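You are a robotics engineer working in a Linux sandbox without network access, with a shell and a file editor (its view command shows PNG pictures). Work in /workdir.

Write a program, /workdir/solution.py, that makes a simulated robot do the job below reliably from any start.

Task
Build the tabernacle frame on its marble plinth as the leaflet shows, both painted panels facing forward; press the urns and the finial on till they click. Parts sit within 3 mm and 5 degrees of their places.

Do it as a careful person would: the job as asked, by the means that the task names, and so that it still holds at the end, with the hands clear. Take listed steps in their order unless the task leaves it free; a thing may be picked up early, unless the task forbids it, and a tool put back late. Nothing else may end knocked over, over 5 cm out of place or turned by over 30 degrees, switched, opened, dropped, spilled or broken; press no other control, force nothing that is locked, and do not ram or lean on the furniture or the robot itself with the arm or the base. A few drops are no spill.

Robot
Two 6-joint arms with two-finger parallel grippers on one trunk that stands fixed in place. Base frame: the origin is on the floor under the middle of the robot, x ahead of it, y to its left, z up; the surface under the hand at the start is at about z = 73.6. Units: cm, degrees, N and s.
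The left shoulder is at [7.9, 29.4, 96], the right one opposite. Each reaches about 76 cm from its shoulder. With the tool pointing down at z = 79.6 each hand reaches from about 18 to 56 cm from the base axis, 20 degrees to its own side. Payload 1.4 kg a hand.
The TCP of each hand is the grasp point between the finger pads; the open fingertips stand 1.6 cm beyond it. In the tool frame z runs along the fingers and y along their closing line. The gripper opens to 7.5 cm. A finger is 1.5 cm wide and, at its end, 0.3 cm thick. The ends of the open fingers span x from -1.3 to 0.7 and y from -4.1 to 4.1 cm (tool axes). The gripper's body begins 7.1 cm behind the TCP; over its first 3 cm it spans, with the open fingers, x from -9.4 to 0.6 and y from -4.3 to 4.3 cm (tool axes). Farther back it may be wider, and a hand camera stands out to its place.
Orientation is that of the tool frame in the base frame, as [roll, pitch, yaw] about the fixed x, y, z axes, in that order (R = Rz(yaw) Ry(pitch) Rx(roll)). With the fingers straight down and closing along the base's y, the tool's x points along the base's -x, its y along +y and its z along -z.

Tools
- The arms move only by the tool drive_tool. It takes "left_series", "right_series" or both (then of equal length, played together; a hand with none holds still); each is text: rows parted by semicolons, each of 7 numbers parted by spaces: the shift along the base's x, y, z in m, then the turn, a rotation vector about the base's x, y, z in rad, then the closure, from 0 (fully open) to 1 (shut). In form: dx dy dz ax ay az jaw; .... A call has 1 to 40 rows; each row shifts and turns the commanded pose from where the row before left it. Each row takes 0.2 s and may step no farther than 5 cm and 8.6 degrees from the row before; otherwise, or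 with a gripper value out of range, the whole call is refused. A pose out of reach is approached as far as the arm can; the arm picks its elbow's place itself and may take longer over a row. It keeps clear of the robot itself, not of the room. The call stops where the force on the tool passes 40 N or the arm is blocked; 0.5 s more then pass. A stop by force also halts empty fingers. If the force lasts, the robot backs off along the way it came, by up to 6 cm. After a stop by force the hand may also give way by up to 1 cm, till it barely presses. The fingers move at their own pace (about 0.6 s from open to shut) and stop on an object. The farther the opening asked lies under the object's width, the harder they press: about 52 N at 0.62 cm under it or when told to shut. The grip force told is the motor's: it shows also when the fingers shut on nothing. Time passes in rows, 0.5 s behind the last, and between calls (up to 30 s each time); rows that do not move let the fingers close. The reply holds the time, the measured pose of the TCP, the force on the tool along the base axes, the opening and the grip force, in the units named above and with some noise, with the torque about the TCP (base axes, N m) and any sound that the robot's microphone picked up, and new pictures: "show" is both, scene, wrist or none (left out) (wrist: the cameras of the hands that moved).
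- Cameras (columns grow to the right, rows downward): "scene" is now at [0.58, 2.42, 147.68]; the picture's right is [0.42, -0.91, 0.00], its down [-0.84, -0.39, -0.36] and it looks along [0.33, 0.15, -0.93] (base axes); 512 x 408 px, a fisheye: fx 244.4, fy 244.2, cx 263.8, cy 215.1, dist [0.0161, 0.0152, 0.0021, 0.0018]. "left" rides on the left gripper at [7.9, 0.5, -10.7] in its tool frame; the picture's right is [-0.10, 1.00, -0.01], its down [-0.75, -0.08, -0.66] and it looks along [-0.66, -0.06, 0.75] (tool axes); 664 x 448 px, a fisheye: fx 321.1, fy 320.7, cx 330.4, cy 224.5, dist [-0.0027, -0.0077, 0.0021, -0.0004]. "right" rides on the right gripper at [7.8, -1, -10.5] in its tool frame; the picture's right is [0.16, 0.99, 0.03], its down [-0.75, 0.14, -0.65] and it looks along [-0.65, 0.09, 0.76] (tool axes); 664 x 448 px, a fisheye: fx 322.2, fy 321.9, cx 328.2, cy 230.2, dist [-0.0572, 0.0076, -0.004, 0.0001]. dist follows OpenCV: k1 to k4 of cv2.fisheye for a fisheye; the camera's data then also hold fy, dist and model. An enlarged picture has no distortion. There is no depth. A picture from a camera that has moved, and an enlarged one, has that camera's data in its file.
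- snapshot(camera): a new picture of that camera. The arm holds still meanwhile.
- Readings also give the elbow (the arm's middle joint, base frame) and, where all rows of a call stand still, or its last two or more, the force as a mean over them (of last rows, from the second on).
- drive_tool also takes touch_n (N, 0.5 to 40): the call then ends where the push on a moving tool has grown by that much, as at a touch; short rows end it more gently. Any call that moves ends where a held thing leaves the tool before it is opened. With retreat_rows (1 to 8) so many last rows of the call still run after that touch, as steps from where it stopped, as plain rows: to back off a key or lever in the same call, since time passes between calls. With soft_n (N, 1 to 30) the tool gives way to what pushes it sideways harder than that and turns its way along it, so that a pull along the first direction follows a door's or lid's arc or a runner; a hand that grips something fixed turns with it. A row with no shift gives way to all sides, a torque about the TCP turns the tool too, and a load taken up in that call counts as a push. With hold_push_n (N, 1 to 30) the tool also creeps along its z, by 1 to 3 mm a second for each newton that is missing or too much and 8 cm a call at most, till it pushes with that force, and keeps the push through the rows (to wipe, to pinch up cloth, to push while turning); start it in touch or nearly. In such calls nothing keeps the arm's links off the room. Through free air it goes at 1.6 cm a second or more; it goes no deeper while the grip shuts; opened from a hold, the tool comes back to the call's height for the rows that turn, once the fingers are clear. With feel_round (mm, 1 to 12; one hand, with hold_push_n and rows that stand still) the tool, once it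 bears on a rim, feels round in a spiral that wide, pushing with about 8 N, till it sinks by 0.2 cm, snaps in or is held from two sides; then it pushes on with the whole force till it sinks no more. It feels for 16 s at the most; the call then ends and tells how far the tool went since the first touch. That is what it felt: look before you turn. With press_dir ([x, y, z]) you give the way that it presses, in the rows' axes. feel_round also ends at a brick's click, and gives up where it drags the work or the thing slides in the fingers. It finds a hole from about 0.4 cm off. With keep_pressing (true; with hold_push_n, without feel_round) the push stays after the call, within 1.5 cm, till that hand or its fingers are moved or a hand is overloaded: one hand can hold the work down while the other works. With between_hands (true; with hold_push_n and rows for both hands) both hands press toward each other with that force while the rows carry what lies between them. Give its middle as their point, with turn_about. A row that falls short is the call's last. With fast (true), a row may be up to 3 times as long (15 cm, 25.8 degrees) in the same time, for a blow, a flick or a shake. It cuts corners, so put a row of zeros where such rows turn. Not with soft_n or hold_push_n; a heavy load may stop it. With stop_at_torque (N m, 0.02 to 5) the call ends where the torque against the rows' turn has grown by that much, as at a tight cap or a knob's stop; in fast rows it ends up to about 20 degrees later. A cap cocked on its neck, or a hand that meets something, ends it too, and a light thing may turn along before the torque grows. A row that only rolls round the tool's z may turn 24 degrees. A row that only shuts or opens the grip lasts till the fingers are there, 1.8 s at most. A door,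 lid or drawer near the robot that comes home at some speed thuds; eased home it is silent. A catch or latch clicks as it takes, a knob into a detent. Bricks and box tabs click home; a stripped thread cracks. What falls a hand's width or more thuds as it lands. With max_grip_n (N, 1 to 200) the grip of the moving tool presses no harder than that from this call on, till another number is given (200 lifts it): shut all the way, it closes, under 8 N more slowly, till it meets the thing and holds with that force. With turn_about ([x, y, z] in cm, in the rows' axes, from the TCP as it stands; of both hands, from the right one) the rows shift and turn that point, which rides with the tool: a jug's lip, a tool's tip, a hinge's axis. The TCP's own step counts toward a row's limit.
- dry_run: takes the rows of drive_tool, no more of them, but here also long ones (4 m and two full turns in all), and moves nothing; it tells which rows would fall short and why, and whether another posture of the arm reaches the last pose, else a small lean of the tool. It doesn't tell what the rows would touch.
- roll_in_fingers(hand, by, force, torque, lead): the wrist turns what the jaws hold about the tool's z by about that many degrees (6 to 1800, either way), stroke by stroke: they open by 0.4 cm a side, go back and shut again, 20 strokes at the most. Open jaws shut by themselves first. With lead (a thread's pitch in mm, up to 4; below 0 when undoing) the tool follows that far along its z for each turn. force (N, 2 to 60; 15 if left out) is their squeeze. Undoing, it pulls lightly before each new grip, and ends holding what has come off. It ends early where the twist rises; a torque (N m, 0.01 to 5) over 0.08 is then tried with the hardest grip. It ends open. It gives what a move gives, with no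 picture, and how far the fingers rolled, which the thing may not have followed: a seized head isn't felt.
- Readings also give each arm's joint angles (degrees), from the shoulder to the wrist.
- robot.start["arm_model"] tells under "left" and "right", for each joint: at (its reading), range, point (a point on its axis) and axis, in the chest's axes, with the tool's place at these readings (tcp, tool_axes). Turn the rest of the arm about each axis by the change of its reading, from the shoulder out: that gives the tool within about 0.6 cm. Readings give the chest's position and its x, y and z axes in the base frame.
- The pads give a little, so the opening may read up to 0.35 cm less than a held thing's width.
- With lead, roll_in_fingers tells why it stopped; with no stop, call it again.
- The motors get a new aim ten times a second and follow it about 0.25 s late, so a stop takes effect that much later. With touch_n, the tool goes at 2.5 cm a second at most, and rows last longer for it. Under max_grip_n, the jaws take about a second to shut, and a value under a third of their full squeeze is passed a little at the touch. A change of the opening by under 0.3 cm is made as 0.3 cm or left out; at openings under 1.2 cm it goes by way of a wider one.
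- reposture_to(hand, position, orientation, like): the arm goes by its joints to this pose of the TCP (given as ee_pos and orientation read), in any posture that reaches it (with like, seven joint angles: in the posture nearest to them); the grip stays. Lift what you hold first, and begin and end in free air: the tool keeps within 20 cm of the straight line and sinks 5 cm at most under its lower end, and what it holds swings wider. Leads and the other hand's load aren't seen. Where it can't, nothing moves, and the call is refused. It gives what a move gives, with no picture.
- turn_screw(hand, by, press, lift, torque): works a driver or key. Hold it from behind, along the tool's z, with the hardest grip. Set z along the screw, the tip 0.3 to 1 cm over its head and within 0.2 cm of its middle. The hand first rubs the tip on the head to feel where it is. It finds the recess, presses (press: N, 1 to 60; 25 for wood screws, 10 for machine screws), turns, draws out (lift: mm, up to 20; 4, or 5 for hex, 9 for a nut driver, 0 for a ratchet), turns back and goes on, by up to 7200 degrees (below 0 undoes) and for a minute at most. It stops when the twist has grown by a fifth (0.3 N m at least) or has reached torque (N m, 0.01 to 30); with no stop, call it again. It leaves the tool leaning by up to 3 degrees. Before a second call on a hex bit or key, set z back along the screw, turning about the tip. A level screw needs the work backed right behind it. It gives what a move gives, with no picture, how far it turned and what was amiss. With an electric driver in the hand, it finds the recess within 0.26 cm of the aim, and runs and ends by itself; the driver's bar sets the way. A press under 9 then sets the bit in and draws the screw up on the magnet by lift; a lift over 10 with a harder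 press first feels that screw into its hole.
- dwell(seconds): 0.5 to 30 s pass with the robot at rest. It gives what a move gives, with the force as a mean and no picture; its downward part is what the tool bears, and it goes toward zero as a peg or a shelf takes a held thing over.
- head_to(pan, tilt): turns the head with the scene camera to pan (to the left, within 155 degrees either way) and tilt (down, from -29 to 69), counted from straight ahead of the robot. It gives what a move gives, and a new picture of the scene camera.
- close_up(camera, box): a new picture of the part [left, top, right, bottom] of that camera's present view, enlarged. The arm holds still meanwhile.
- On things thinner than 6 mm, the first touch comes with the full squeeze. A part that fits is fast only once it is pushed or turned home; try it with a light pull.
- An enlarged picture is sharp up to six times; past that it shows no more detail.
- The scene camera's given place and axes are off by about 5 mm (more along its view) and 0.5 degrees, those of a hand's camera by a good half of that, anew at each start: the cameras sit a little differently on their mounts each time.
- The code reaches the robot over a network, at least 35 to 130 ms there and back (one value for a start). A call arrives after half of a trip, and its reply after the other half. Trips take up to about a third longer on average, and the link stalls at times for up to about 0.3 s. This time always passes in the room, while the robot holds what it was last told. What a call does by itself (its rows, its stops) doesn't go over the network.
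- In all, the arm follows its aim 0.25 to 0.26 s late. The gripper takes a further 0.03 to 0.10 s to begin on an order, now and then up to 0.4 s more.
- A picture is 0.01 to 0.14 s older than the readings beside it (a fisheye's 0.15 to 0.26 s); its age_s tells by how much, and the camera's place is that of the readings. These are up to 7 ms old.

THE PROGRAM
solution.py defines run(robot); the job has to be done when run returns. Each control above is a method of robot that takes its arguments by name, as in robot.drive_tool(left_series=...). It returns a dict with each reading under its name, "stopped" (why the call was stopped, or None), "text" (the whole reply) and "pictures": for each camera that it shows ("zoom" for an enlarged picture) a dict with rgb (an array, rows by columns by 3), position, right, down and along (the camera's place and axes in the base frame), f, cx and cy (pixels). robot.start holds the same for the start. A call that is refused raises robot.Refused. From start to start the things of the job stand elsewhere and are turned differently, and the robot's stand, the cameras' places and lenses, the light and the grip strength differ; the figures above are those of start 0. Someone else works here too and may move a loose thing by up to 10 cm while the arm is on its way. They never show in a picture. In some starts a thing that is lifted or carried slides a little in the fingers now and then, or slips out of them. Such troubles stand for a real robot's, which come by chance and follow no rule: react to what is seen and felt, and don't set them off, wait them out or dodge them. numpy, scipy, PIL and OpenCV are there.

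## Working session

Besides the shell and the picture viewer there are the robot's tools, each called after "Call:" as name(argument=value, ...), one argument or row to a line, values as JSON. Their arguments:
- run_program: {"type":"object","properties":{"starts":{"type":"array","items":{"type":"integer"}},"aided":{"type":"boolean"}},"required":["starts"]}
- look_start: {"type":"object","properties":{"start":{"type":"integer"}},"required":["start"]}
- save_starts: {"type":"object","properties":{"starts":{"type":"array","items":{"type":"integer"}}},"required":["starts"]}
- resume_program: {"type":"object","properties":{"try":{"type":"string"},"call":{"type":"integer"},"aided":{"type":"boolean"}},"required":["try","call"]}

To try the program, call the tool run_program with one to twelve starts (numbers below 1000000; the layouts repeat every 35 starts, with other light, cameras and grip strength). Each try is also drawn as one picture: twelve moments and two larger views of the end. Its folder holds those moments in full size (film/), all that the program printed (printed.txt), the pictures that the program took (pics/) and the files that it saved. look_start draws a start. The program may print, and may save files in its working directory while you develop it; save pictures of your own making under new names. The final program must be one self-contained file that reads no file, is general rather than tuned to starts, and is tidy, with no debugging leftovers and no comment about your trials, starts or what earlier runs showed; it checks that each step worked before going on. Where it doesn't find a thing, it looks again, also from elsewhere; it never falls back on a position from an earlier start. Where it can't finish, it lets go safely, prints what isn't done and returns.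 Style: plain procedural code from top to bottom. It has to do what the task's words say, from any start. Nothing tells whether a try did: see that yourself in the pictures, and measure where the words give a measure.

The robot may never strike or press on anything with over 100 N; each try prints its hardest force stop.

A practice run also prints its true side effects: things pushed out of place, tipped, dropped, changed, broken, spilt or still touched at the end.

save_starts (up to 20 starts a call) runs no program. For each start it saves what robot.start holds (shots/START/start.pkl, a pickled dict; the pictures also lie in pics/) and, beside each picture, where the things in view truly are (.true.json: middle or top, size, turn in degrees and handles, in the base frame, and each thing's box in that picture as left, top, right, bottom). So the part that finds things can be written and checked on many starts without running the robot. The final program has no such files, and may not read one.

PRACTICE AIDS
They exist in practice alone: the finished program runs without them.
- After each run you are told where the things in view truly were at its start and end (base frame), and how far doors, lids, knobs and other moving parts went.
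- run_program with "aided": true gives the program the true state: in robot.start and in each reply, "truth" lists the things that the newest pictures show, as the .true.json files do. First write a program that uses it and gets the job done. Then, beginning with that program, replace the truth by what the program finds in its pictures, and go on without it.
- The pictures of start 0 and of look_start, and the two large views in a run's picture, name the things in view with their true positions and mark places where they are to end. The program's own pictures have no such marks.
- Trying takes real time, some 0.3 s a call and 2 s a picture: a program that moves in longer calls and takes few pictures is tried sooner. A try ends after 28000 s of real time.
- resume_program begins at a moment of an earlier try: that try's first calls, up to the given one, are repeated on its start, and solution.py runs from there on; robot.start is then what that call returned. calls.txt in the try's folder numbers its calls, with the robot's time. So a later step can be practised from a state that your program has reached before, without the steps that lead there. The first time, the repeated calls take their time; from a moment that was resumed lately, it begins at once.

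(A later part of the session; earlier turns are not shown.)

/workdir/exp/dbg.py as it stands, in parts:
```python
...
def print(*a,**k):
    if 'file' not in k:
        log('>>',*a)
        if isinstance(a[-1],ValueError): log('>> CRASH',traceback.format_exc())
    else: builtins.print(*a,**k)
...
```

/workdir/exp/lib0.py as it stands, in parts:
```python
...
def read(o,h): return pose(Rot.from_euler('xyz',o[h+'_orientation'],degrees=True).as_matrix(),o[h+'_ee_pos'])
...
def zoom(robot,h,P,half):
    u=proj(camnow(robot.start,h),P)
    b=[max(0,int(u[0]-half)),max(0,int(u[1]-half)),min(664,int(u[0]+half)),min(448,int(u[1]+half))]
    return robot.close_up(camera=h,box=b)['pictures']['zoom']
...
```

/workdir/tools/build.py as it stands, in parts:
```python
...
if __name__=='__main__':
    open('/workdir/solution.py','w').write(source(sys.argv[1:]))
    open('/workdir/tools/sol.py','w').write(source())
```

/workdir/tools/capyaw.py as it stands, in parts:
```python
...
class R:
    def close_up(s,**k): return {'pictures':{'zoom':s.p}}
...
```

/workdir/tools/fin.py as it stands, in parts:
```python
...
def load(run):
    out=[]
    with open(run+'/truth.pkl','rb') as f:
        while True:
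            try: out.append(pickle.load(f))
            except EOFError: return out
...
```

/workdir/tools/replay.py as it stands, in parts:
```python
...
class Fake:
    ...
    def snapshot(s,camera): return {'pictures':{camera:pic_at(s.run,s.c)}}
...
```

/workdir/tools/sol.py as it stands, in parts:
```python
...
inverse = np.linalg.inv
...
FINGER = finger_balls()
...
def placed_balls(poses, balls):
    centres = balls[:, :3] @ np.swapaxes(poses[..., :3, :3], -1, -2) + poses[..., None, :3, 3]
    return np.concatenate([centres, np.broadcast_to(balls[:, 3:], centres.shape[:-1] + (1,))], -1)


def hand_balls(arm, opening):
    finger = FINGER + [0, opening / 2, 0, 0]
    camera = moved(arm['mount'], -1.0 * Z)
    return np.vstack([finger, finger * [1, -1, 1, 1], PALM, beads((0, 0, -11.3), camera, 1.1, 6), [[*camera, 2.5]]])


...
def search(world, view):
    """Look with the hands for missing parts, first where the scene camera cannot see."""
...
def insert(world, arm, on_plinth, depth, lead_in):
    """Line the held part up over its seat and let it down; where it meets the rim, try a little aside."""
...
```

View /workdir/runs/061_start200/film.png

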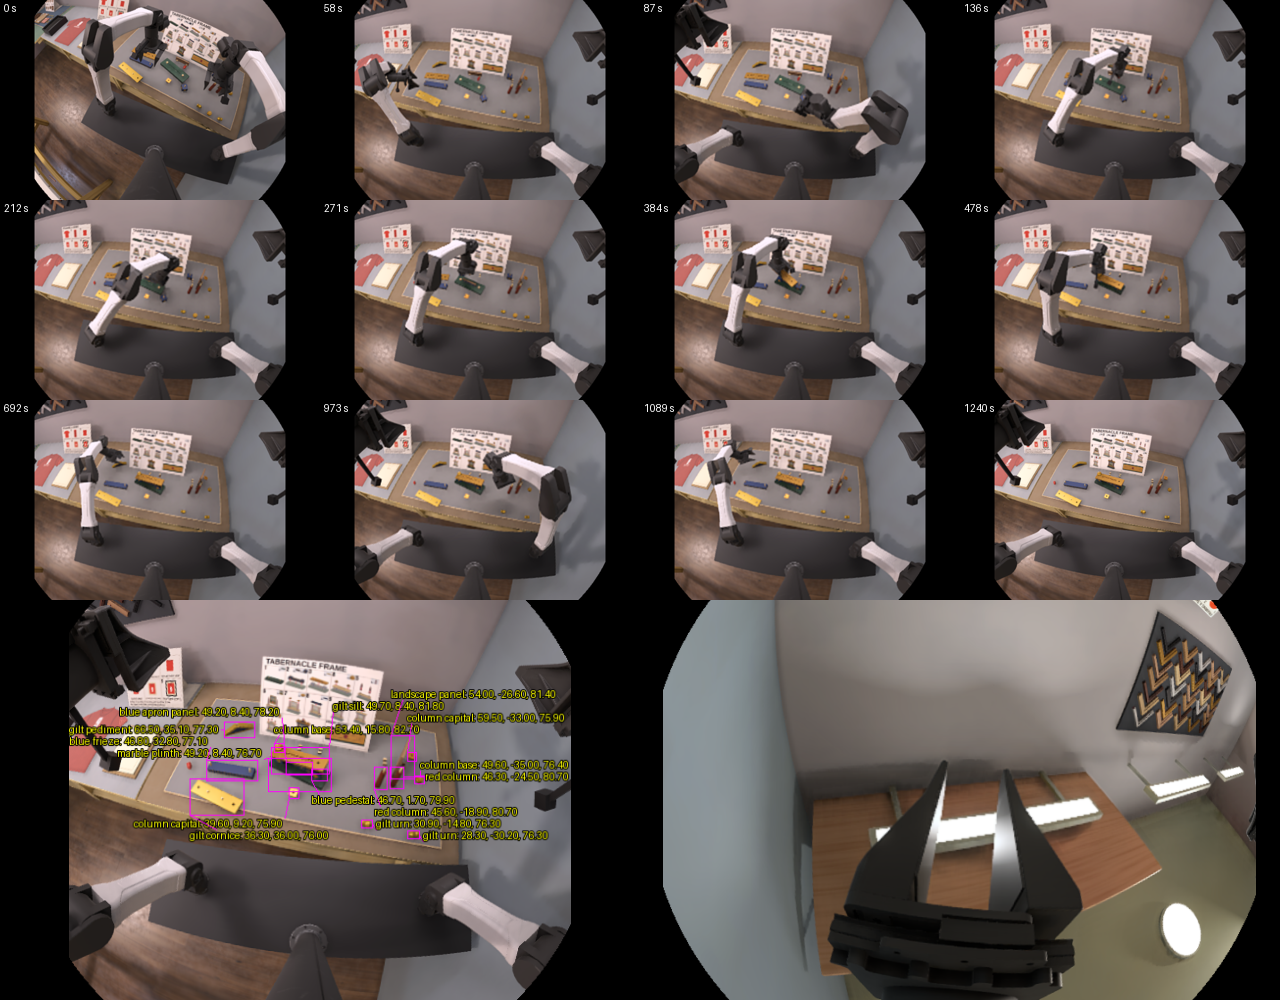

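```bash
cd /workdir; ls runs/061_start200 runs/061_start200/pics | head -30; ls runs/061_start200/pics | wc -l; sed -n 1,5p runs/061_start200/calls.txt | cut -c1-300; cat tools/pics.py
```

```text
runs/061_start200:
calls.txt
film
film.png
pics
printed.txt
solution.py

runs/061_start200/pics:
000_left.json
000_left.png
000_right.json
000_right.png
000_scene.json
000_scene.png
004_scene.json
004_scene.png
005_zoom.json
005_zoom.png
006_zoom.json
006_zoom.png
007_zoom.json
007_zoom.png
008_zoom.json
008_zoom.png
009_zoom.json
009_zoom.png
010_zoom.json
010_zoom.png
011_zoom.json
500
1 5.0 s drive_tool
2 9.9 s drive_tool
3 11.2 s head_to
4 11.2 s close_up
5 11.3 s close_up
# pics.py RUN_startS call... : raw pictures side by side
from dev import *
run=sys.argv[1];ims=[]
for c in sys.argv[2:]:
    p=pic_at(run,int(c));im=p['rgb'][...,::-1]
    if p.get('dist'): im=im[::-1,::-1]
    if im.shape[0]>450: im=cv2.resize(im,None,fx=448/im.shape[0],fy=448/im.shape[0],interpolation=cv2.INTER_AREA)
    ims.append(label(im,c))
sheet(ims,min(len(ims),int(os.environ.get('C',2))))
```

```bash
cd /workdir && awk '$4=="snapshot"{printf "%s(%s) ",$1,$2}' runs/061_start200/calls.txt | cut -c1-1500
```

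```text
14(32.2) 16(36.6) 18(40.0) 21(51.8) 23(57.9) 25(66.4) 28(79.3) 30(84.0) 32(87.5) 34(91.4) 36(99.2) 38(106.6) 41(122.0) 43(128.6) 45(130.9) 51(138.4) 55(149.2) 64(161.9) 66(174.8) 69(178.6) 82(195.9) 86(211.6) 88(215.0) 90(218.4) 92(221.8) 94(225.3) 100(234.7) 105(251.4) 107(253.8) 113(261.3) 117(273.4) 119(276.9) 121(280.4) 128(291.6) 132(306.2) 134(308.6) 140(316.0) 144(327.9) 147(331.6) 150(335.3) 153(338.9) 161(350.1) 165(362.9) 168(366.5) 174(374.5) 178(387.8) 181(391.6) 184(395.3) 193(408.6) 197(420.6) 202(426.9) 209(435.7) 211(444.1) 214(449.0) 216(452.5) 218(456.0) 221(459.6) 224(463.3) 230(474.7) 233(478.4) 241(489.6) 255(516.2) 258(528.8) 261(540.0) 264(555.2) 266(559.5) 268(562.2) 280(579.4) 283(591.6) 285(595.1) 288(608.7) 290(614.0) 292(617.2) 304(636.1) 307(649.0) 310(662.0) 313(676.7) 315(682.1) 318(695.9) 330(714.6) 333(726.6) 336(738.3) 339(752.8) 342(766.2) 344(770.6) 356(792.2) 359(805.4) 362(818.4) 365(834.0) 368(849.9) 370(853.1) 382(871.5) 385(884.3) 388(897.2) 391(912.2) 394(930.5) 397(941.0) 409(957.3) 412(970.0) 414(973.4) 417(983.6) 420(999.7) 422(1003.3) 434(1022.1) 437(1034.5) 439(1037.8) 442(1051.2) 444(1060.7) 447(1070.5) 459(1089.3) 462(1102.1) 464(1106.0) 467(1120.8) 469(1130.1) 472(1145.1) 484(1163.6) 487(1176.4) 490(1187.6) 493(1201.6) 496(1219.2) 499(1232.1) 
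```

```bash
cd /workdir/tools && C=3 python pics.py 061_start200 184 193 211 218 221 224 230 233 241
```

```text
(no output)
```

View /workdir/v/a.png

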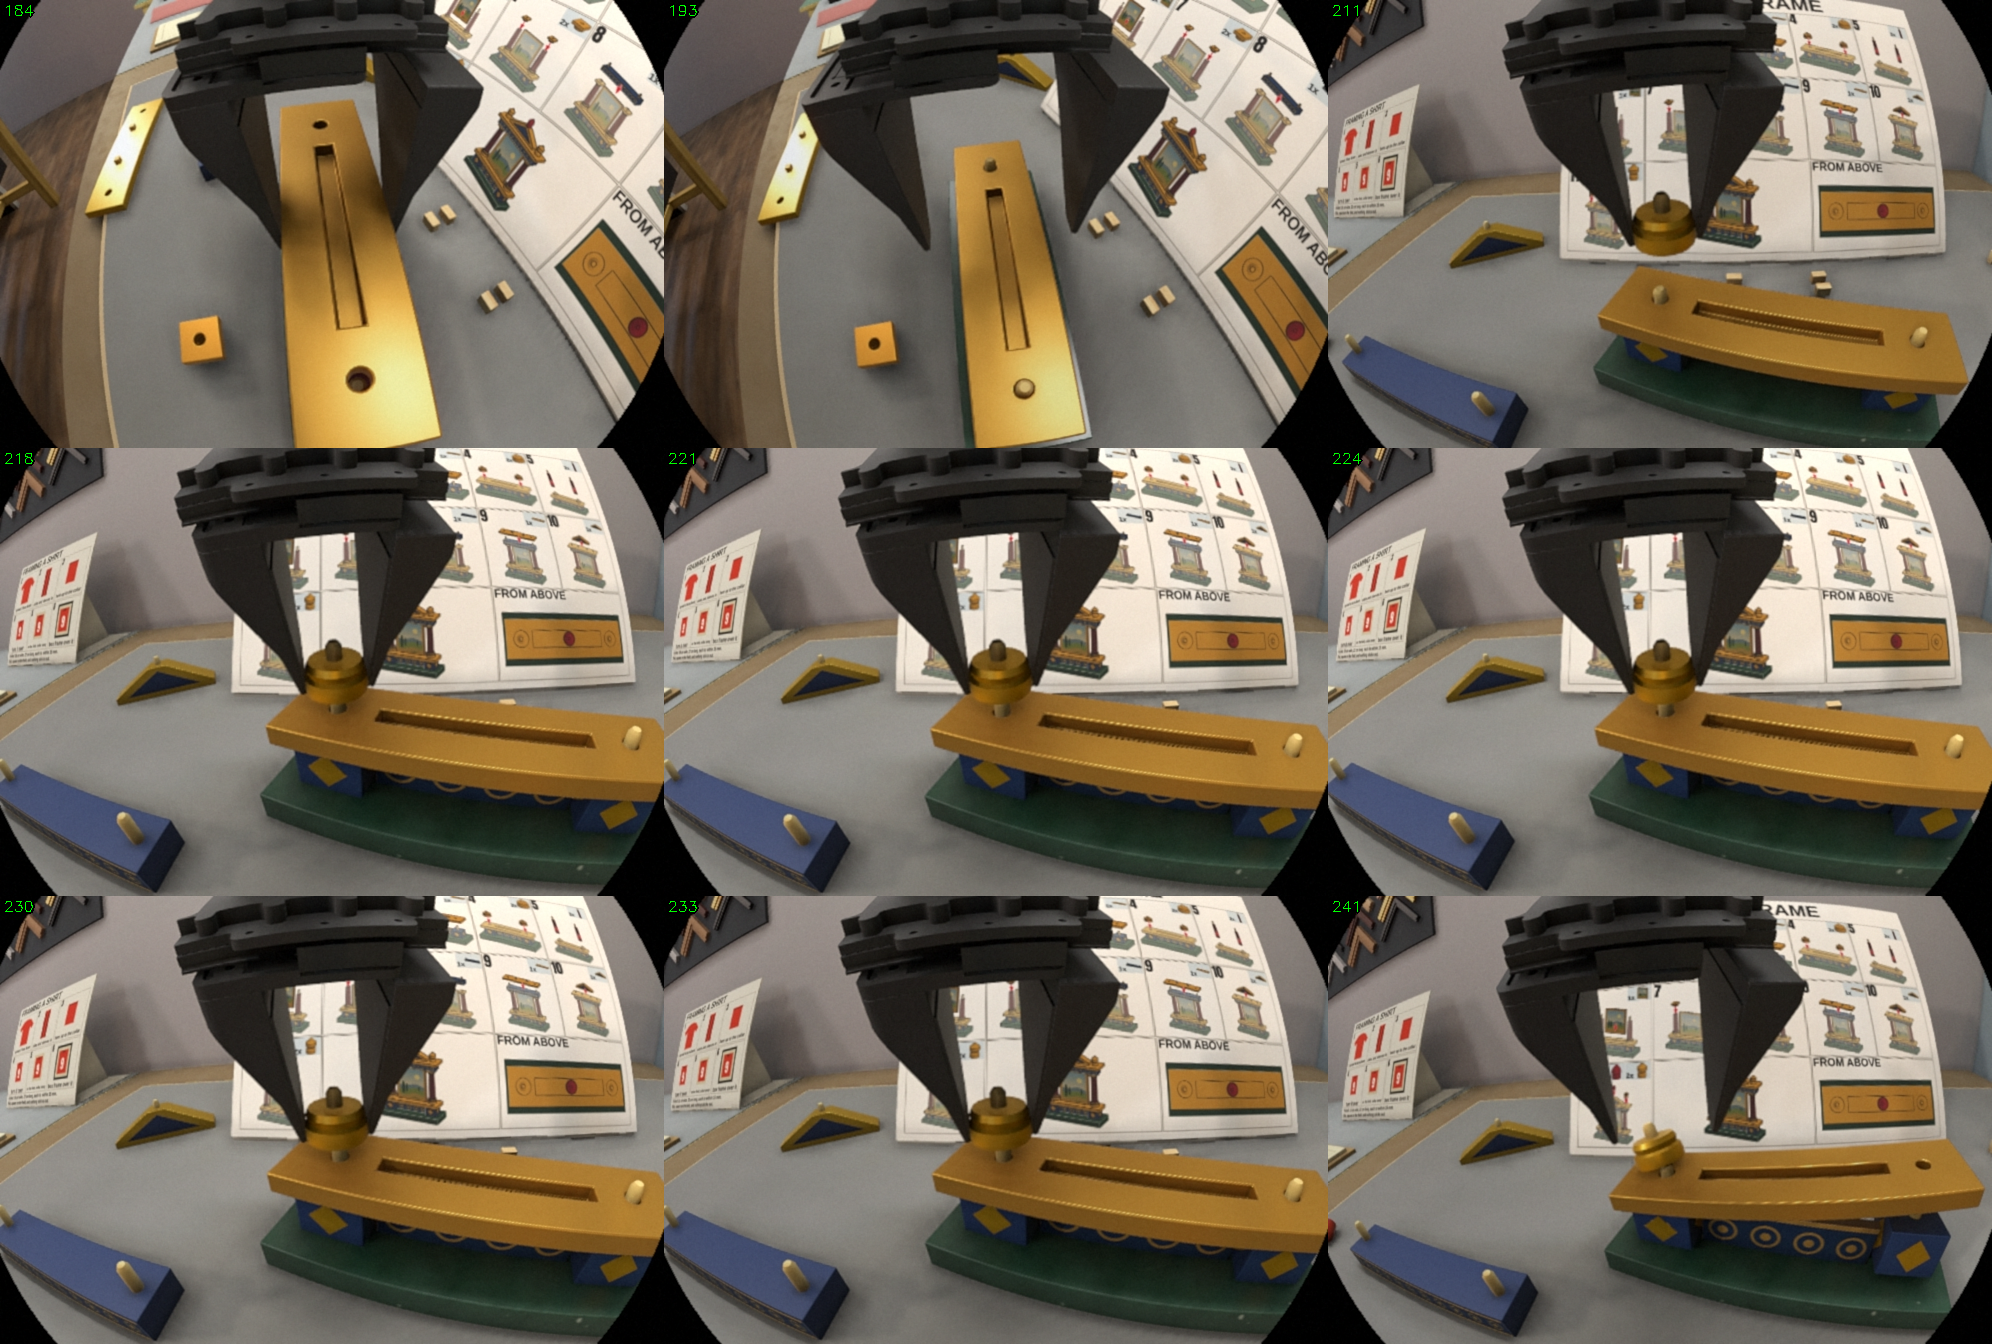

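```bash
cd /workdir && sed -n 224,242p runs/061_start200/calls.txt; cat > solution.py <<'E'
def run(robot):
    s=robot.start
    print([l for l in s['text'].split('\n') if l.startswith(('left_','heard'))])
    r=robot.snapshot(camera='left')
    for t in r['truth']:
        if any(k in t['name'] for k in ('sill','pedestal','base')): print(t['name'],t['centre'],t['yaw'],t['tilt'])
    robot.close_up(camera='left',box=[230,100,430,300])
E
```

```text
224 463.3 s snapshot
225 463.5 s close_up
226 466.2 s drive_tool
227 469.5 s drive_tool
228 471.5 s drive_tool
229 474.7 s drive_tool
230 474.7 s snapshot
231 474.9 s close_up
232 478.3 s drive_tool
233 478.4 s snapshot
234 478.6 s close_up
235 481.0 s drive_tool
236 482.5 s drive_tool
237 483.9 s drive_tool
238 485.2 s drive_tool
239 486.6 s drive_tool
240 489.6 s drive_tool
241 489.6 s snapshot
242 490.4 s close_up
```

Call:
resume_program(
  try="061_start200",
  call=235,
  aided=true,
)

```text
start 200: the program ran to its end; ended at 481 s after 2 calls; force stops 0; side effects: tb base2 is still touched; picture: runs/062_start200/film.png
truly, at the start (base frame, cm): marble plinth middle [49.2, 8.4, 76.7], turned -113.0 degrees; blue pedestal middle [58.8, -19.9, 77.6], turned -9.0 degrees; column base middle [49.6, -35.0, 76.4], turned 53.0 degrees; red column middle [45.6, -18.9, 80.7], turned -49.0 degrees; column capital middle [39.6, 9.2, 75.9], turned 165.0 degrees; blue pedestal middle [38.9, -1.9, 77.6], turned 118.0 degrees; column base middle [29.3, -22.6, 76.4], turned 10.0 degrees; red column middle [46.3, -24.5, 80.7], turned 81.0 degrees; column capital middle [59.5, -33.0, 75.9], turned 161.0 degrees; blue apron panel middle [58.5, 5.6, 76.9], turned 83.0 degrees; gilt sill middle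 [54.9, 34.2, 75.7], turned -94.0 degrees; landscape panel middle [54.0, -26.6, 81.4], turned -24.0 degrees; blue frieze middle [46.8, 32.8, 77.1], turned 84.0 degrees; gilt cornice middle [36.3, 36.0, 76.0], turned 71.0 degrees; gilt pediment middle [66.5, 35.1, 77.3], turned -68.0 degrees; gilt urn middle [28.3, -30.2, 76.3], turned -83.0 degrees
truly, at the end (base frame, cm): marble plinth middle [49.2, 8.4, 76.7], turned -113.0 degrees; blue pedestal middle [46.4, 1.9, 79.5], turned 67.0 degrees; column base middle [49.6, -35.0, 76.4], turned 53.0 degrees; red column middle [45.6, -18.9, 80.7], turned -49.0 degrees; column capital middle [39.6, 9.2, 75.9], turned 165.0 degrees; blue pedestal middle [52.1, 14.9, 79.5], turned -23.0 degrees; column base middle [52.1, 14.9, 82.4], turned 82.0 degrees; red column middle [46.3, -24.5, 80.7], turned 81.0 degrees; column capital middle [59.5, -33.0, 75.9], turned 161.0 degrees; blue apron panel middle [49.2, 8.4, 78.2], turned -114.0 degrees; gilt sill middle [49.2, 8.4, 80.5], turned 66.0 degrees; landscape panel middle [54.0, -26.6, 81.4], turned -24.0 degrees; blue frieze middle [46.8, 32.8, 77.1], turned 84.0 degrees; gilt cornice middle [36.3, 36.0, 76.0], turned 71.0 degrees; gilt pediment middle [66.5, 35.1, 77.3], turned -68.0 degrees; gilt urn middle [28.3, -30.2, 76.3], turned -83.0 degrees
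['left_ee_pos: [51.53, 13.93, 83.98]', 'left_orientation: [-177.1, 32.6, -170.3]', 'left_wrist_force: [0.1, 0.6, 2.0]', 'left_mean force: [-1.21, 0.91, 2.22]', 'left_ft_torque: [0.01, 0.08, 0.0]', 'left_grip_width: 2.8', 'left_grip_force: 53.0', 'left_joint angles: [21.8, 34.4, 0.0, 95.3, 20.3, 103.8, 27.0]', 'left_elbow: [21.71, 23.68, 117.8]']
blue pedestal [46.4, 1.9, 79.5] 67.0 0
column base [49.6, -35.0, 76.4] 53.0 0
blue pedestal [52.1, 14.9, 79.5] -23.0 0
column base [52.1, 14.9, 82.4] 82.0 1
gilt sill [49.2, 8.4, 80.5] 66.0 0
```

Call:
resume_program(
  try="061_start200",
  call=236,
  aided=true,
)

```text
start 200: the program ran to its end; ended at 483 s after 2 calls; force stops 0; side effects: tb base2 is still touched; tb sill is still touched; picture: runs/063_start200/film.png
truly, at the start (base frame, cm): marble plinth middle [49.2, 8.4, 76.7], turned -113.0 degrees; blue pedestal middle [58.8, -19.9, 77.6], turned -9.0 degrees; column base middle [49.6, -35.0, 76.4], turned 53.0 degrees; red column middle [45.6, -18.9, 80.7], turned -49.0 degrees; column capital middle [39.6, 9.2, 75.9], turned 165.0 degrees; blue pedestal middle [38.9, -1.9, 77.6], turned 118.0 degrees; column base middle [29.3, -22.6, 76.4], turned 10.0 degrees; red column middle [46.3, -24.5, 80.7], turned 81.0 degrees; column capital middle [59.5, -33.0, 75.9], turned 161.0 degrees; blue apron panel middle [58.5, 5.6, 76.9], turned 83.0 degrees; gilt sill middle [54.9, 34.2, 75.7], turned -94.0 degrees; landscape panel middle [54.0, -26.6, 81.4], turned -24.0 degrees; blue frieze middle [46.8, 32.8, 77.1], turned 84.0 degrees; gilt cornice middle [36.3, 36.0, 76.0], turned 71.0 degrees; gilt pediment middle [66.5, 35.1, 77.3], turned -68.0 degrees; gilt urn middle [28.3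, -30.2, 76.3], turned -83.0 degrees
truly, at the end (base frame, cm): marble plinth middle [49.2, 8.4, 76.7], turned -113.0 degrees; blue pedestal middle [46.4, 1.9, 79.5], turned 67.0 degrees; column base middle [49.6, -35.0, 76.4], turned 53.0 degrees; red column middle [45.6, -18.9, 80.7], turned -49.0 degrees; column capital middle [39.6, 9.2, 75.9], turned 165.0 degrees; blue pedestal middle [52.1, 14.9, 79.4], turned -23.0 degrees; column base middle [52.1, 14.9, 82.3], turned 82.0 degrees; red column middle [46.3, -24.5, 80.7], turned 81.0 degrees; column capital middle [59.5, -33.0, 75.9], turned 161.0 degrees; blue apron panel middle [49.2, 8.4, 78.2], turned -114.0 degrees; gilt sill middle [49.2, 8.4, 80.5], turned 66.0 degrees; landscape panel middle [54.0, -26.6, 81.4], turned -24.0 degrees; blue frieze middle [46.8, 32.8, 77.1], turned 84.0 degrees; gilt cornice middle [36.3, 36.0, 76.0], turned 71.0 degrees; gilt pediment middle [66.5, 35.1, 77.3], turned -68.0 degrees; gilt urn middle [28.3, -30.2, 76.3], turned -83.0 degrees
['left_ee_pos: [51.54, 13.96, 83.82]', 'left_orientation: [-177.0, 32.8, -170.2]', 'left_wrist_force: [-0.4, 0.7, 3.3]', 'left_mean force: [-1.67, 0.83, 3.52]', 'left_ft_torque: [0.01, 0.08, 0.01]', 'left_grip_width: 2.8', 'left_grip_force: 53.0', 'left_joint angles: [21.8, 34.4, 0.0, 95.7, 19.7, 103.8, 27.0]', 'left_elbow: [21.71, 23.68, 117.8]']
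blue pedestal [46.4, 1.9, 79.5] 67.0 0
column base [49.6, -35.0, 76.4] 53.0 0
blue pedestal [52.1, 14.9, 79.4] -23.0 0
column base [52.1, 14.9, 82.3] 82.0 1
gilt sill [49.2, 8.4, 80.5] 66.0 0
```

Call:
resume_program(
  try="061_start200",
  call=238,
  aided=true,
)

```text
start 200: the program ran to its end; ended at 485 s after 2 calls; force stops 0; side effects: the hand isn't clear of tb sill; picture: runs/064_start200/film.png
truly, at the start (base frame, cm): marble plinth middle [49.2, 8.4, 76.7], turned -113.0 degrees; blue pedestal middle [58.8, -19.9, 77.6], turned -9.0 degrees; column base middle [49.6, -35.0, 76.4], turned 53.0 degrees; red column middle [45.6, -18.9, 80.7], turned -49.0 degrees; column capital middle [39.6, 9.2, 75.9], turned 165.0 degrees; blue pedestal middle [38.9, -1.9, 77.6], turned 118.0 degrees; column base middle [29.3, -22.6, 76.4], turned 10.0 degrees; red column middle [46.3, -24.5, 80.7], turned 81.0 degrees; column capital middle [59.5, -33.0, 75.9], turned 161.0 degrees; blue apron panel middle [58.5, 5.6, 76.9], turned 83.0 degrees; gilt sill middle [54.9, 34.2, 75.7], turned -94.0 degrees; landscape panel middle [54.0, -26.6, 81.4], turned -24.0 degrees; blue frieze middle [46.8, 32.8, 77.1], turned 84.0 degrees; gilt cornice middle [36.3, 36.0, 76.0], turned 71.0 degrees; gilt pediment middle [66.5, 35.1, 77.3], turned -68.0 degrees; gilt urn middle [28.3, -30.2, 76.3], turned -83.0 degrees
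truly, at the end (base frame, cm): marble plinth middle [49.2, 8.4, 76.7], turned -113.0 degrees; blue pedestal middle [46.7, 1.7, 79.9], turned 67.0 degrees; column base middle [49.6, -35.0, 76.4], turned 53.0 degrees; red column middle [45.6, -18.9, 80.7], turned -49.0 degrees; column capital middle [39.6, 9.2, 75.9], turned 165.0 degrees; blue pedestal middle [52.2, 15.1, 79.7], turned -23.0 degrees; column base middle [53.2, 14.9, 83.0], turned 53.0 degrees; red column middle [46.3, -24.5, 80.7], turned 81.0 degrees; column capital middle [59.5, -33.0, 75.9], turned 161.0 degrees; blue apron panel middle [49.2, 8.4, 78.2], turned -114.0 degrees; gilt sill middle [49.9, 8.5, 81.8], turned 70.0 degrees; landscape panel middle [54.0, -26.6, 81.4], turned -24.0 degrees; blue frieze middle [46.8, 32.8, 77.1], turned 84.0 degrees; gilt cornice middle [36.3, 36.0, 76.0], turned 71.0 degrees; gilt pediment middle [66.5, 35.1, 77.3], turned -68.0 degrees; gilt urn middle [28.3, -30.2, 76.3], turned -83.0 degrees
['left_ee_pos: [51.95, 14.0, 84.41]', 'left_orientation: [-176.8, 34.3, -170.1]', 'left_wrist_force: [-1.2, 1.1, 2.0]', 'left_mean force: [-0.32, 0.28, 2.04]', 'left_ft_torque: [0.04, -0.03, 0.03]', 'left_grip_width: 3.5', 'left_grip_force: 0.1', 'left_joint angles: [21.8, 33.7, 0.0, 96.0, 18.6, 104.4, 26.6]', 'left_elbow: [21.51, 23.78, 118.0]']
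blue pedestal [46.7, 1.7, 79.9] 67.0 10
column base [49.6, -35.0, 76.4] 53.0 0
blue pedestal [52.2, 15.1, 79.7] -23.0 6
column base [53.2, 14.9, 83.0] 53.0 24
gilt sill [49.9, 8.5, 81.8] 70.0 9
```

Call:
resume_program(
  try="061_start200",
  call=237,
  aided=true,
)

```text
start 200: the program ran to its end; ended at 484 s after 2 calls; force stops 0; side effects: tb base2 is still touched; picture: runs/065_start200/film.png
truly, at the start (base frame, cm): marble plinth middle [49.2, 8.4, 76.7], turned -113.0 degrees; blue pedestal middle [58.8, -19.9, 77.6], turned -9.0 degrees; column base middle [49.6, -35.0, 76.4], turned 53.0 degrees; red column middle [45.6, -18.9, 80.7], turned -49.0 degrees; column capital middle [39.6, 9.2, 75.9], turned 165.0 degrees; blue pedestal middle [38.9, -1.9, 77.6], turned 118.0 degrees; column base middle [29.3, -22.6, 76.4], turned 10.0 degrees; red column middle [46.3, -24.5, 80.7], turned 81.0 degrees; column capital middle [59.5, -33.0, 75.9], turned 161.0 degrees; blue apron panel middle [58.5, 5.6, 76.9], turned 83.0 degrees; gilt sill middle [54.9, 34.2, 75.7], turned -94.0 degrees; landscape panel middle [54.0, -26.6, 81.4], turned -24.0 degrees; blue frieze middle [46.8, 32.8, 77.1], turned 84.0 degrees; gilt cornice middle [36.3, 36.0, 76.0], turned 71.0 degrees; gilt pediment middle [66.5, 35.1, 77.3], turned -68.0 degrees; gilt urn middle [28.3, -30.2, 76.3], turned -83.0 degrees
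truly, at the end (base frame, cm): marble plinth middle [49.2, 8.4, 76.7], turned -113.0 degrees; blue pedestal middle [46.7, 1.7, 80.0], turned 67.0 degrees; column base middle [49.6, -35.0, 76.4], turned 53.0 degrees; red column middle [45.6, -18.9, 80.7], turned -49.0 degrees; column capital middle [39.6, 9.2, 75.9], turned 165.0 degrees; blue pedestal middle [52.2, 15.1, 79.7], turned -23.0 degrees; column base middle [52.8, 14.9, 83.4], turned 55.0 degrees; red column middle [46.3, -24.5, 80.7], turned 81.0 degrees; column capital middle [59.5, -33.0, 75.9], turned 161.0 degrees; blue apron panel middle [49.2, 8.4, 78.2], turned -114.0 degrees; gilt sill middle [49.9, 8.5, 81.8], turned 70.0 degrees; landscape panel middle [54.0, -26.6, 81.4], turned -24.0 degrees; blue frieze middle [46.8, 32.8, 77.1], turned 84.0 degrees; gilt cornice middle [36.3, 36.0, 76.0], turned 71.0 degrees; gilt pediment middle [66.5, 35.1, 77.3], turned -68.0 degrees; gilt urn middle [28.3, -30.2, 76.3], turned -83.0 degrees
['left_ee_pos: [52.26, 13.92, 84.73]', 'left_orientation: [-176.6, 34.9, -169.8]', 'left_wrist_force: [0.0, 0.7, 2.3]', 'left_mean force: [1.46, -0.15, 2.79]', 'left_ft_torque: [0.05, -0.1, 0.02]', 'left_grip_width: 2.9', 'left_grip_force: 54.8', 'left_joint angles: [21.9, 33.7, 0.0, 95.4, 18.6, 104.7, 26.7]', 'left_elbow: [21.51, 23.78, 118.0]']
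blue pedestal [46.8, 1.7, 80.0] 67.0 11
column base [49.6, -35.0, 76.4] 53.0 0
blue pedestal [52.2, 15.1, 79.7] -23.0 6
column base [52.8, 14.9, 83.4] 55.0 6
gilt sill [49.9, 8.5, 81.8] 70.0 9
```

```bash
cd /workdir && ls runs/06[2-5]_start200/pics && python - <<'E'
import cv2,glob,numpy as np
ims=[]
for r in ('062','063','065','064'):
    f=sorted(glob.glob(f'/workdir/runs/{r}_start200/pics/*zoom.png'))
    if f: ims.append(cv2.resize(cv2.imread(f[-1])[::-1,::-1],(560,560)))
cv2.imwrite('/workdir/v/a.png',np.vstack([np.hstack(ims[:2]),np.hstack((ims+ims)[2:4])]))
E
```

```text
runs/062_start200/pics:
272_left.json
272_left.png
273_zoom.json
273_zoom.png

runs/063_start200/pics:
274_left.json
274_left.png
275_zoom.json
275_zoom.png

runs/064_start200/pics:
276_left.json
276_left.png
277_zoom.json
277_zoom.png

runs/065_start200/pics:
275_left.json
275_left.png
276_zoom.json
276_zoom.png
```

View /workdir/v/a.png

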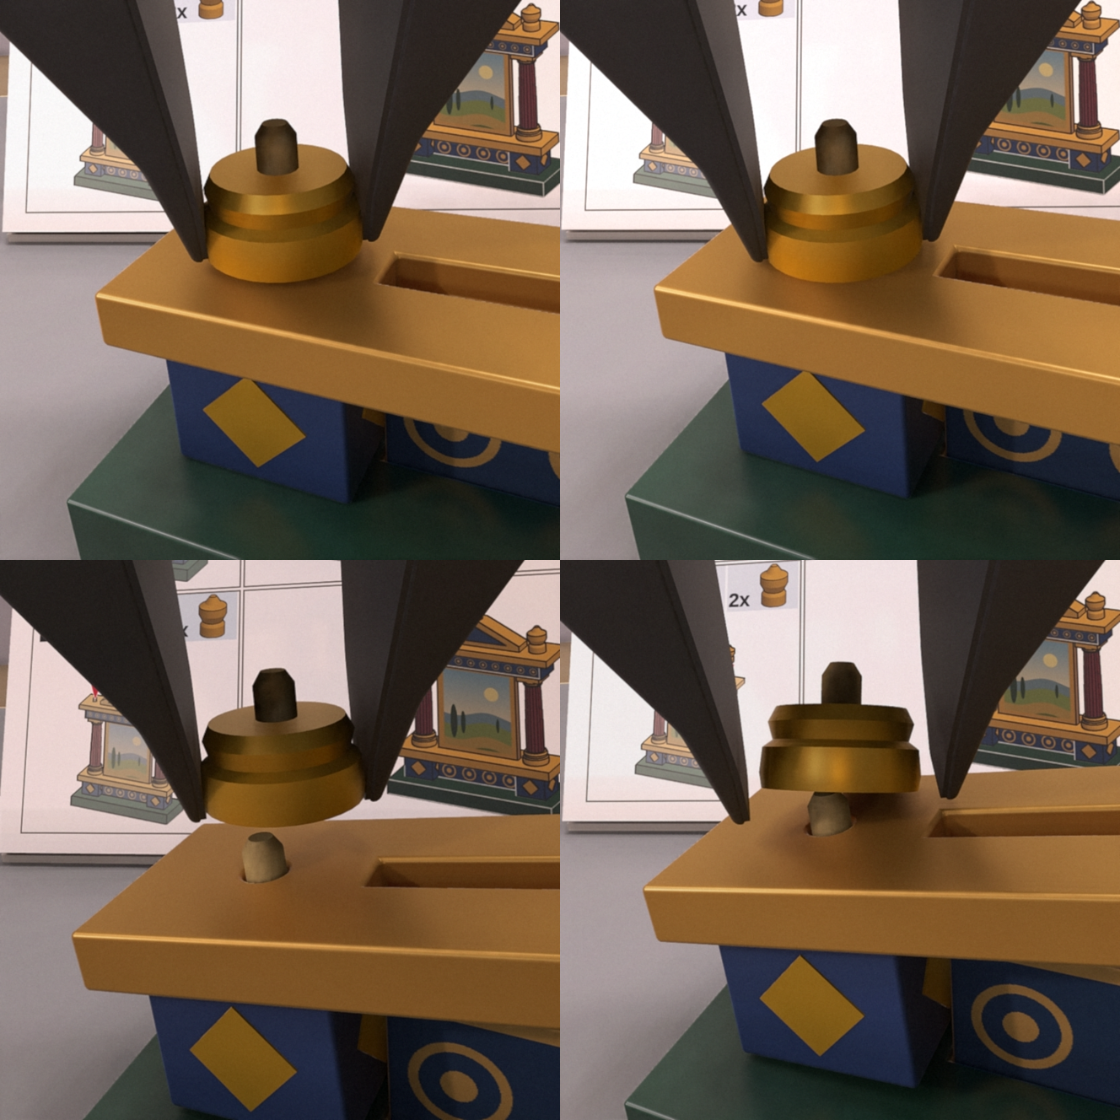

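```bash
cd /workdir && cp final_061.py solution.py && cat > tools/tipstat.py <<'E'
# tipstat.py FIRSTRUN [kind]: fingertip height over the held part's foot at the last look before it is lowered
import sys,glob,pickle,re,numpy as np
sys.path.insert(0,'/workdir/tools')
from sol import *
kind=sys.argv[2] if len(sys.argv)>2 else 'base'
rows=[]
for d in sorted(glob.glob('/workdir/runs/*_start*')):
    n=int(d.split('/')[-1][:3])
    if n<int(sys.argv[1]) or not glob.glob(d+'/log.txt'): continue
    L=open(d+'/log.txt').read().split('\n');cur=None;last=None;done=True
    for i,l in enumerate(L):
        m=re.match(r' *(\d+) +\d+s == (\w+) \S+ (\w+) (\w+) w(\S+) tilt (\d+) (\d+)',l)
        if m: cur=m;done=False
        k=re.match(r' *(\d+) +\d+s +look',l)
        if k: last=int(k[1])
        if cur and cur[2]==kind and ' low ' in l and not done:
            done=True
            try: w=pickle.load(open(d+'/k%04d.pkl'%last,'rb'))[0]
            except Exception: continue
            a=[a for a in w['arms'] if a['held']]
            if not a: continue
            a=a[0];T=inverse(a['held']['in_hand']);b=placed_balls(T,hand_balls(a,a['width'])[:2*len(FINGER)])
            lows=[]
            for l2 in L[i:]:
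                if 'seen' in l2 or 'Setback' in l2: break
                q=re.search(r'(low|wig) +(\S*) +\[([^\]]*)\]',l2)
                if q: lows.append(q[1][0]+q[2]+':'+q[3].split()[2])
            rows.append(((b[:,2]-b[:,3]).min(),d.split('/')[-1],last,cur[5],cur[7],a['width'],' '.join(lows[-4:])))
rows.sort()
t=np.array([r[0] for r in rows]);print(len(t),np.percentile(t,[5,25,50,75,90]).round(2))
for r in rows:
    if len(sys.argv)>3 or r[0]<0.1 or r[1] in('043_start120','046_start90','056_start196'): print('%.2f'%r[0],*r[1:])
E
python tools/tipstat.py 43
```

```text
122 [-0.08  0.04  0.14  0.21  0.29]
-0.16 043_start61 267 2.9 10 2.85 l-0.04:0.06 l-0.40:-0.06
-0.16 053_start174 176 2.9 5 2.79 l-0.04:0.03
-0.14 047_start118 203 2.9 10 2.89 l-0.03:0.08
-0.10 048_start126 208 2.8 5 2.73 l-0.06:0.02
-0.09 049_start166 212 2.9 25 2.88 l-0.04:0.03
-0.09 043_start45 206 3.0 0 2.98 l-0.02:0.11 l-0.40:0.09
-0.08 046_start90 301 2.9 30 2.84 l-0.05:0.09 l-0.40:0.07
-0.07 053_start169 206 2.9 5 2.87 l-0.05:0.16 l-0.40:0.15
-0.07 050_start157 294 3.0 10 2.93 l-0.00:0.01
-0.05 050_start154 211 2.9 25 2.95 l-0.03:0.04
-0.05 060_start172 317 2.9 5 2.83 l-0.05:0.06
-0.04 048_start121 283 3.0 10 2.94 l-0.00:0.02
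-0.04 043_start125 249 2.9 30 2.86 l-0.05:-0.02 l-0.40:-0.05
-0.03 043_start125 279 2.9 20 2.84 l-0.05:0.02 l-0.40:-0.19
-0.02 058_start196 367 2.8 5 2.85 l-0.06:0.17 l-0.40:0.13
-0.01 053_start164 181 2.9 10 2.9 l-0.03:0.17 l-0.40:0.14
-0.01 046_start85 236 2.9 0 2.92 l-0.04:0.1 l-0.40:0.07
-0.00 047_start110 211 3.0 5 2.96 l-0.01:0.09
-0.00 047_start113 227 3.0 5 2.92 l-0.02:0.1
-0.00 046_start55 249 2.8 20 2.86 l-0.05:0.22 l-0.40:0.19
0.01 043_start120 323 2.9 0 2.84 l-0.04:0.02 l-0.40:-0.
0.01 047_start109 179 2.9 5 2.92 l-0.03:0.06
0.02 049_start171 224 3.0 10 3.0 l-0.01:0.09
0.02 046_start58 359 2.9 10 2.9 l-0.04:0.8 w:0.78 l-0.04:0.14 l-0.40:0.06
0.02 043_start45 354 3.0 20 2.86 l-0.02:0.01 l-0.40:-0.02
0.02 060_start131 265 2.9 30 2.88 l-0.05:0.19 l-0.40:-0.04
0.03 043_start120 354 2.9 40 2.88 l-0.04:0.02 l-0.40:-0.01
0.03 046_start58 396 2.9 30 2.92 l-0.04:0.09 l-0.40:-0.
0.03 053_start172 242 2.9 10 2.81 l-0.05:0.18 l-0.40:0.15
0.04 056_start166 299 2.9 35 2.88 l-0.04:0.03
0.04 060_start172 276 2.9 10 2.86 l-0.05:0.09
0.04 048_start124 243 2.8 10 2.77 l-0.06:0.08
0.04 047_start113 251 3.0 15 2.86 l-0.02:0.13
0.04 060_start153 187 2.9 10 2.91 l-0.03:0.12
0.05 046_start90 270 2.9 30 2.87 l-0.05:-0.04 l-0.40:-0.05
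0.05 048_start115 209 3.0 5 2.89 l-0.02:0.09
0.05 046_start120 236 2.9 0 2.84 l-0.04:0.08 l-0.40:0.06
0.05 049_start163 359 2.9 10 2.92 l-0.04:0.73 w:0.73 l-0.04:0.07
0.06 043_start62 256 2.9 20 2.9 l-0.04:-0.03 l-0.40:-0.07
0.07 053_start173 211 3.0 15 2.92 l-0.02:0.1
0.07 048_start116 200 3.0 0 2.9 l-0.01:0.03
0.07 048_start121 312 3.0 5 3.06 l-0.00:0.17 l-0.40:0.16
0.08 046_start85 264 2.9 40 2.77 l-0.04:0.52 w:0.02 l-0.40:0.
0.09 043_start62 229 2.9 20 2.77 l-0.04:0.15 l-0.40:0.12
0.12 056_start196 484 2.8 5 2.77 l-0.06:0.03
0.13 056_start196 239 2.8 15 2.81 l-0.06:0.02
0.18 056_start196 290 2.8 35 2.69 l-0.06:0.08
```

```bash
cd /workdir && cat > exp/jolt.py <<'E'
import numpy as np
RISE=0.0
def run(robot):
    rng=np.random.default_rng(1)
    def go(d,jaw=1,n=2,still=2):
        rows=['%f %f %f 0 0 0 %f'%(*(np.array(d)/100/n),jaw)]*n+['0 0 0 0 0 0 %f'%jaw]*still
        return robot.drive_tool(left_series='; '.join(rows))
    def sill():
        return [(t['name'][-4:],t['centre'],t['yaw'],t['tilt']) for t in robot.snapshot(camera='left')['truth'] if 'sill' in t['name'] or ('base' in t['name'] and t['centre'][2]>80)]
    if RISE:
        go([0,0,.2]);go([0,0,0],.52);r=go([0,0,RISE],.52);r=go([0,0,0],1);print('regrip',r['left_ee_pos'],r['left_grip_width']);go([0,0,-.2])
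    last=None
    for k in range(70):
        d=np.array([*rng.normal(0,.06,2),-rng.uniform(.25,.6)])
        a=go(d);b=go(-d)
        p=np.array([a['left_ee_pos'],b['left_ee_pos']])
        heard=[l for r in (a,b) for l in r['text'].split('\n') if 'heard' in l]
        if k%23==0: print(k,p.tolist(),a['left_mean force'],sill())
        if last is not None and (np.abs(p-last).max()>.35 or heard):
            print('JOLT',k,p.tolist(),heard,sill());break
        last=p
E
cp exp/jolt.py solution.py
```

```text
(no output)
```

Call:
resume_program(
  try="061_start200",
  call=235,
  aided=true,
)

```text
start 200: the program ran to its end; ended at 490 s after 8 calls; force stops 0; side effects: tb base2 is still touched; picture: runs/066_start200/film.png
truly, at the start (base frame, cm): marble plinth middle [49.2, 8.4, 76.7], turned -113.0 degrees; blue pedestal middle [58.8, -19.9, 77.6], turned -9.0 degrees; column base middle [49.6, -35.0, 76.4], turned 53.0 degrees; red column middle [45.6, -18.9, 80.7], turned -49.0 degrees; column capital middle [39.6, 9.2, 75.9], turned 165.0 degrees; blue pedestal middle [38.9, -1.9, 77.6], turned 118.0 degrees; column base middle [29.3, -22.6, 76.4], turned 10.0 degrees; red column middle [46.3, -24.5, 80.7], turned 81.0 degrees; column capital middle [59.5, -33.0, 75.9], turned 161.0 degrees; blue apron panel middle [58.5, 5.6, 76.9], turned 83.0 degrees; gilt sill middle [54.9, 34.2, 75.7], turned -94.0 degrees; landscape panel middle [54.0, -26.6, 81.4], turned -24.0 degrees; blue frieze middle [46.8, 32.8, 77.1], turned 84.0 degrees; gilt cornice middle [36.3, 36.0, 76.0], turned 71.0 degrees; gilt pediment middle [66.5, 35.1, 77.3], turned -68.0 degrees; gilt urn middle [28.3, -30.2, 76.3], turned -83.0 degrees
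truly, at the end (base frame, cm): marble plinth middle [49.2, 8.4, 76.7], turned -113.0 degrees; blue pedestal middle [46.4, 1.8, 79.5], turned 67.0 degrees; column base middle [49.6, -35.0, 76.4], turned 53.0 degrees; red column middle [45.6, -18.9, 80.7], turned -49.0 degrees; column capital middle [39.6, 9.2, 75.9], turned 165.0 degrees; blue pedestal middle [52.0, 14.9, 79.5], turned -24.0 degrees; column base middle [53.4, 14.7, 82.7], turned 45.0 degrees; red column middle [46.3, -24.5, 80.7], turned 81.0 degrees; column capital middle [59.5, -33.0, 75.9], turned 161.0 degrees; blue apron panel middle [49.2, 8.4, 78.2], turned -114.0 degrees; gilt sill middle [49.2, 8.4, 80.5], turned 67.0 degrees; landscape panel middle [54.0, -26.6, 81.4], turned -24.0 degrees; blue frieze middle [46.8, 32.8, 77.1], turned 84.0 degrees; gilt cornice middle [36.3, 36.0, 76.0], turned 71.0 degrees; gilt pediment middle [66.5, 35.1, 77.3], turned -68.0 degrees; gilt urn middle [28.3, -30.2, 76.3], turned -83.0 degrees
0 [[51.5, 13.94, 83.83], [51.49, 13.93, 83.83]] [1.12, -1.02, 3.08] [('base', [52.1, 14.9, 82.3], 81.0, 1), ('sill', [49.2, 8.4, 80.5], 66.0, 0)]
JOLT 2 [[52.64, 13.75, 84.45], [52.59, 13.74, 84.5]] [] [('base', [53.4, 14.7, 82.7], 45.0, 22), ('sill', [49.2, 8.4, 80.5], 67.0, 0)]
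```

```bash
cd /workdir && sed 's/^RISE=0.0/RISE=0.3/' exp/jolt.py > solution.py
```

```text
(no output)
```

Call:
resume_program(
  try="061_start200",
  call=235,
  aided=true,
)

```text
start 200: the program ran to its end; ended at 600 s after 90 calls; force stops 0; side effects: tb die2 is still touched; picture: runs/067_start200/film.png
truly, at the start (base frame, cm): marble plinth middle [49.2, 8.4, 76.7], turned -113.0 degrees; blue pedestal middle [58.8, -19.9, 77.6], turned -9.0 degrees; column base middle [49.6, -35.0, 76.4], turned 53.0 degrees; red column middle [45.6, -18.9, 80.7], turned -49.0 degrees; column capital middle [39.6, 9.2, 75.9], turned 165.0 degrees; blue pedestal middle [38.9, -1.9, 77.6], turned 118.0 degrees; column base middle [29.3, -22.6, 76.4], turned 10.0 degrees; red column middle [46.3, -24.5, 80.7], turned 81.0 degrees; column capital middle [59.5, -33.0, 75.9], turned 161.0 degrees; blue apron panel middle [58.5, 5.6, 76.9], turned 83.0 degrees; gilt sill middle [54.9, 34.2, 75.7], turned -94.0 degrees; landscape panel middle [54.0, -26.6, 81.4], turned -24.0 degrees; blue frieze middle [46.8, 32.8, 77.1], turned 84.0 degrees; gilt cornice middle [36.3, 36.0, 76.0], turned 71.0 degrees; gilt pediment middle [66.5, 35.1, 77.3], turned -68.0 degrees; gilt urn middle [28.3, -30.2, 76.3], turned -83.0 degrees
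truly, at the end (base frame, cm): marble plinth middle [49.1, 8.3, 76.7], turned -114.0 degrees; blue pedestal middle [42.4, 4.4, 79.4], turned 54.0 degrees; column base middle [49.6, -35.0, 76.4], turned 53.0 degrees; red column middle [45.6, -18.9, 80.7], turned -49.0 degrees; column capital middle [39.6, 9.2, 75.9], turned 165.0 degrees; blue pedestal middle [51.9, 14.9, 79.5], turned -24.0 degrees; column base middle [41.9, 15.3, 76.2], turned 90.0 degrees; red column middle [46.3, -24.5, 80.7], turned 81.0 degrees; column capital middle [59.5, -33.0, 75.9], turned 161.0 degrees; gilt sill middle [47.2, 9.7, 80.5], turned 48.0 degrees; landscape panel middle [54.0, -26.6, 81.4], turned -24.0 degrees; blue frieze middle [46.8, 32.8, 77.1], turned 84.0 degrees; gilt cornice middle [36.3, 36.0, 76.0], turned 71.0 degrees; gilt pediment middle [66.5, 35.1, 77.3], turned -68.0 degrees; gilt urn middle [28.3, -30.2, 76.3], turned -83.0 degrees; gilt urn middle [30.9, -14.8, 76.3], turned 78.0 degrees
regrip [51.43, 14.03, 83.9] 2.78
0 [[51.5, 14.0, 83.85], [51.5, 14.01, 83.87]] [-0.32, 0.3, 1.86] [('base', [52.1, 14.9, 82.3], 79.0, 0), ('sill', [49.2, 8.4, 80.5], 66.0, 0)]
23 [[51.55, 14.0, 83.86], [51.55, 14.01, 83.87]] [1.46, -0.66, 2.83] [('base', [52.1, 14.9, 82.3], 79.0, 0), ('sill', [49.2, 8.4, 80.5], 66.0, 0)]
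JOLT 40 [[52.18, 14.01, 84.34], [52.12, 13.93, 84.56]] ['heard: thud'] [('sill', [47.2, 9.7, 80.5], 48.0, 2)]
```

```bash
cd /workdir && python - <<'E'
s=open('/workdir/exp/jolt.py').read()
a=s.index("        go([0,0,.2]);go([0,0,0],.52)");b=s.index("    last=None")
s=s[:a]+"""        r=go([0,0,0],.52)
        while r['left_ee_pos'][2]<83.83+RISE: r=go([0,0,.1],.52)
        r=go([0,0,0],1);print('regrip',r['left_ee_pos'],r['left_grip_width']);go([0,0,-.4])
"""+s[b:]
s=s.replace('range(70)','range(160)').replace('k%23','k%53')
open('/workdir/exp/jolt.py','w').write(s)
open('/workdir/solution.py','w').write(s.replace('RISE=0.0','RISE=0.28'))
E
```

```text
(no output)
```

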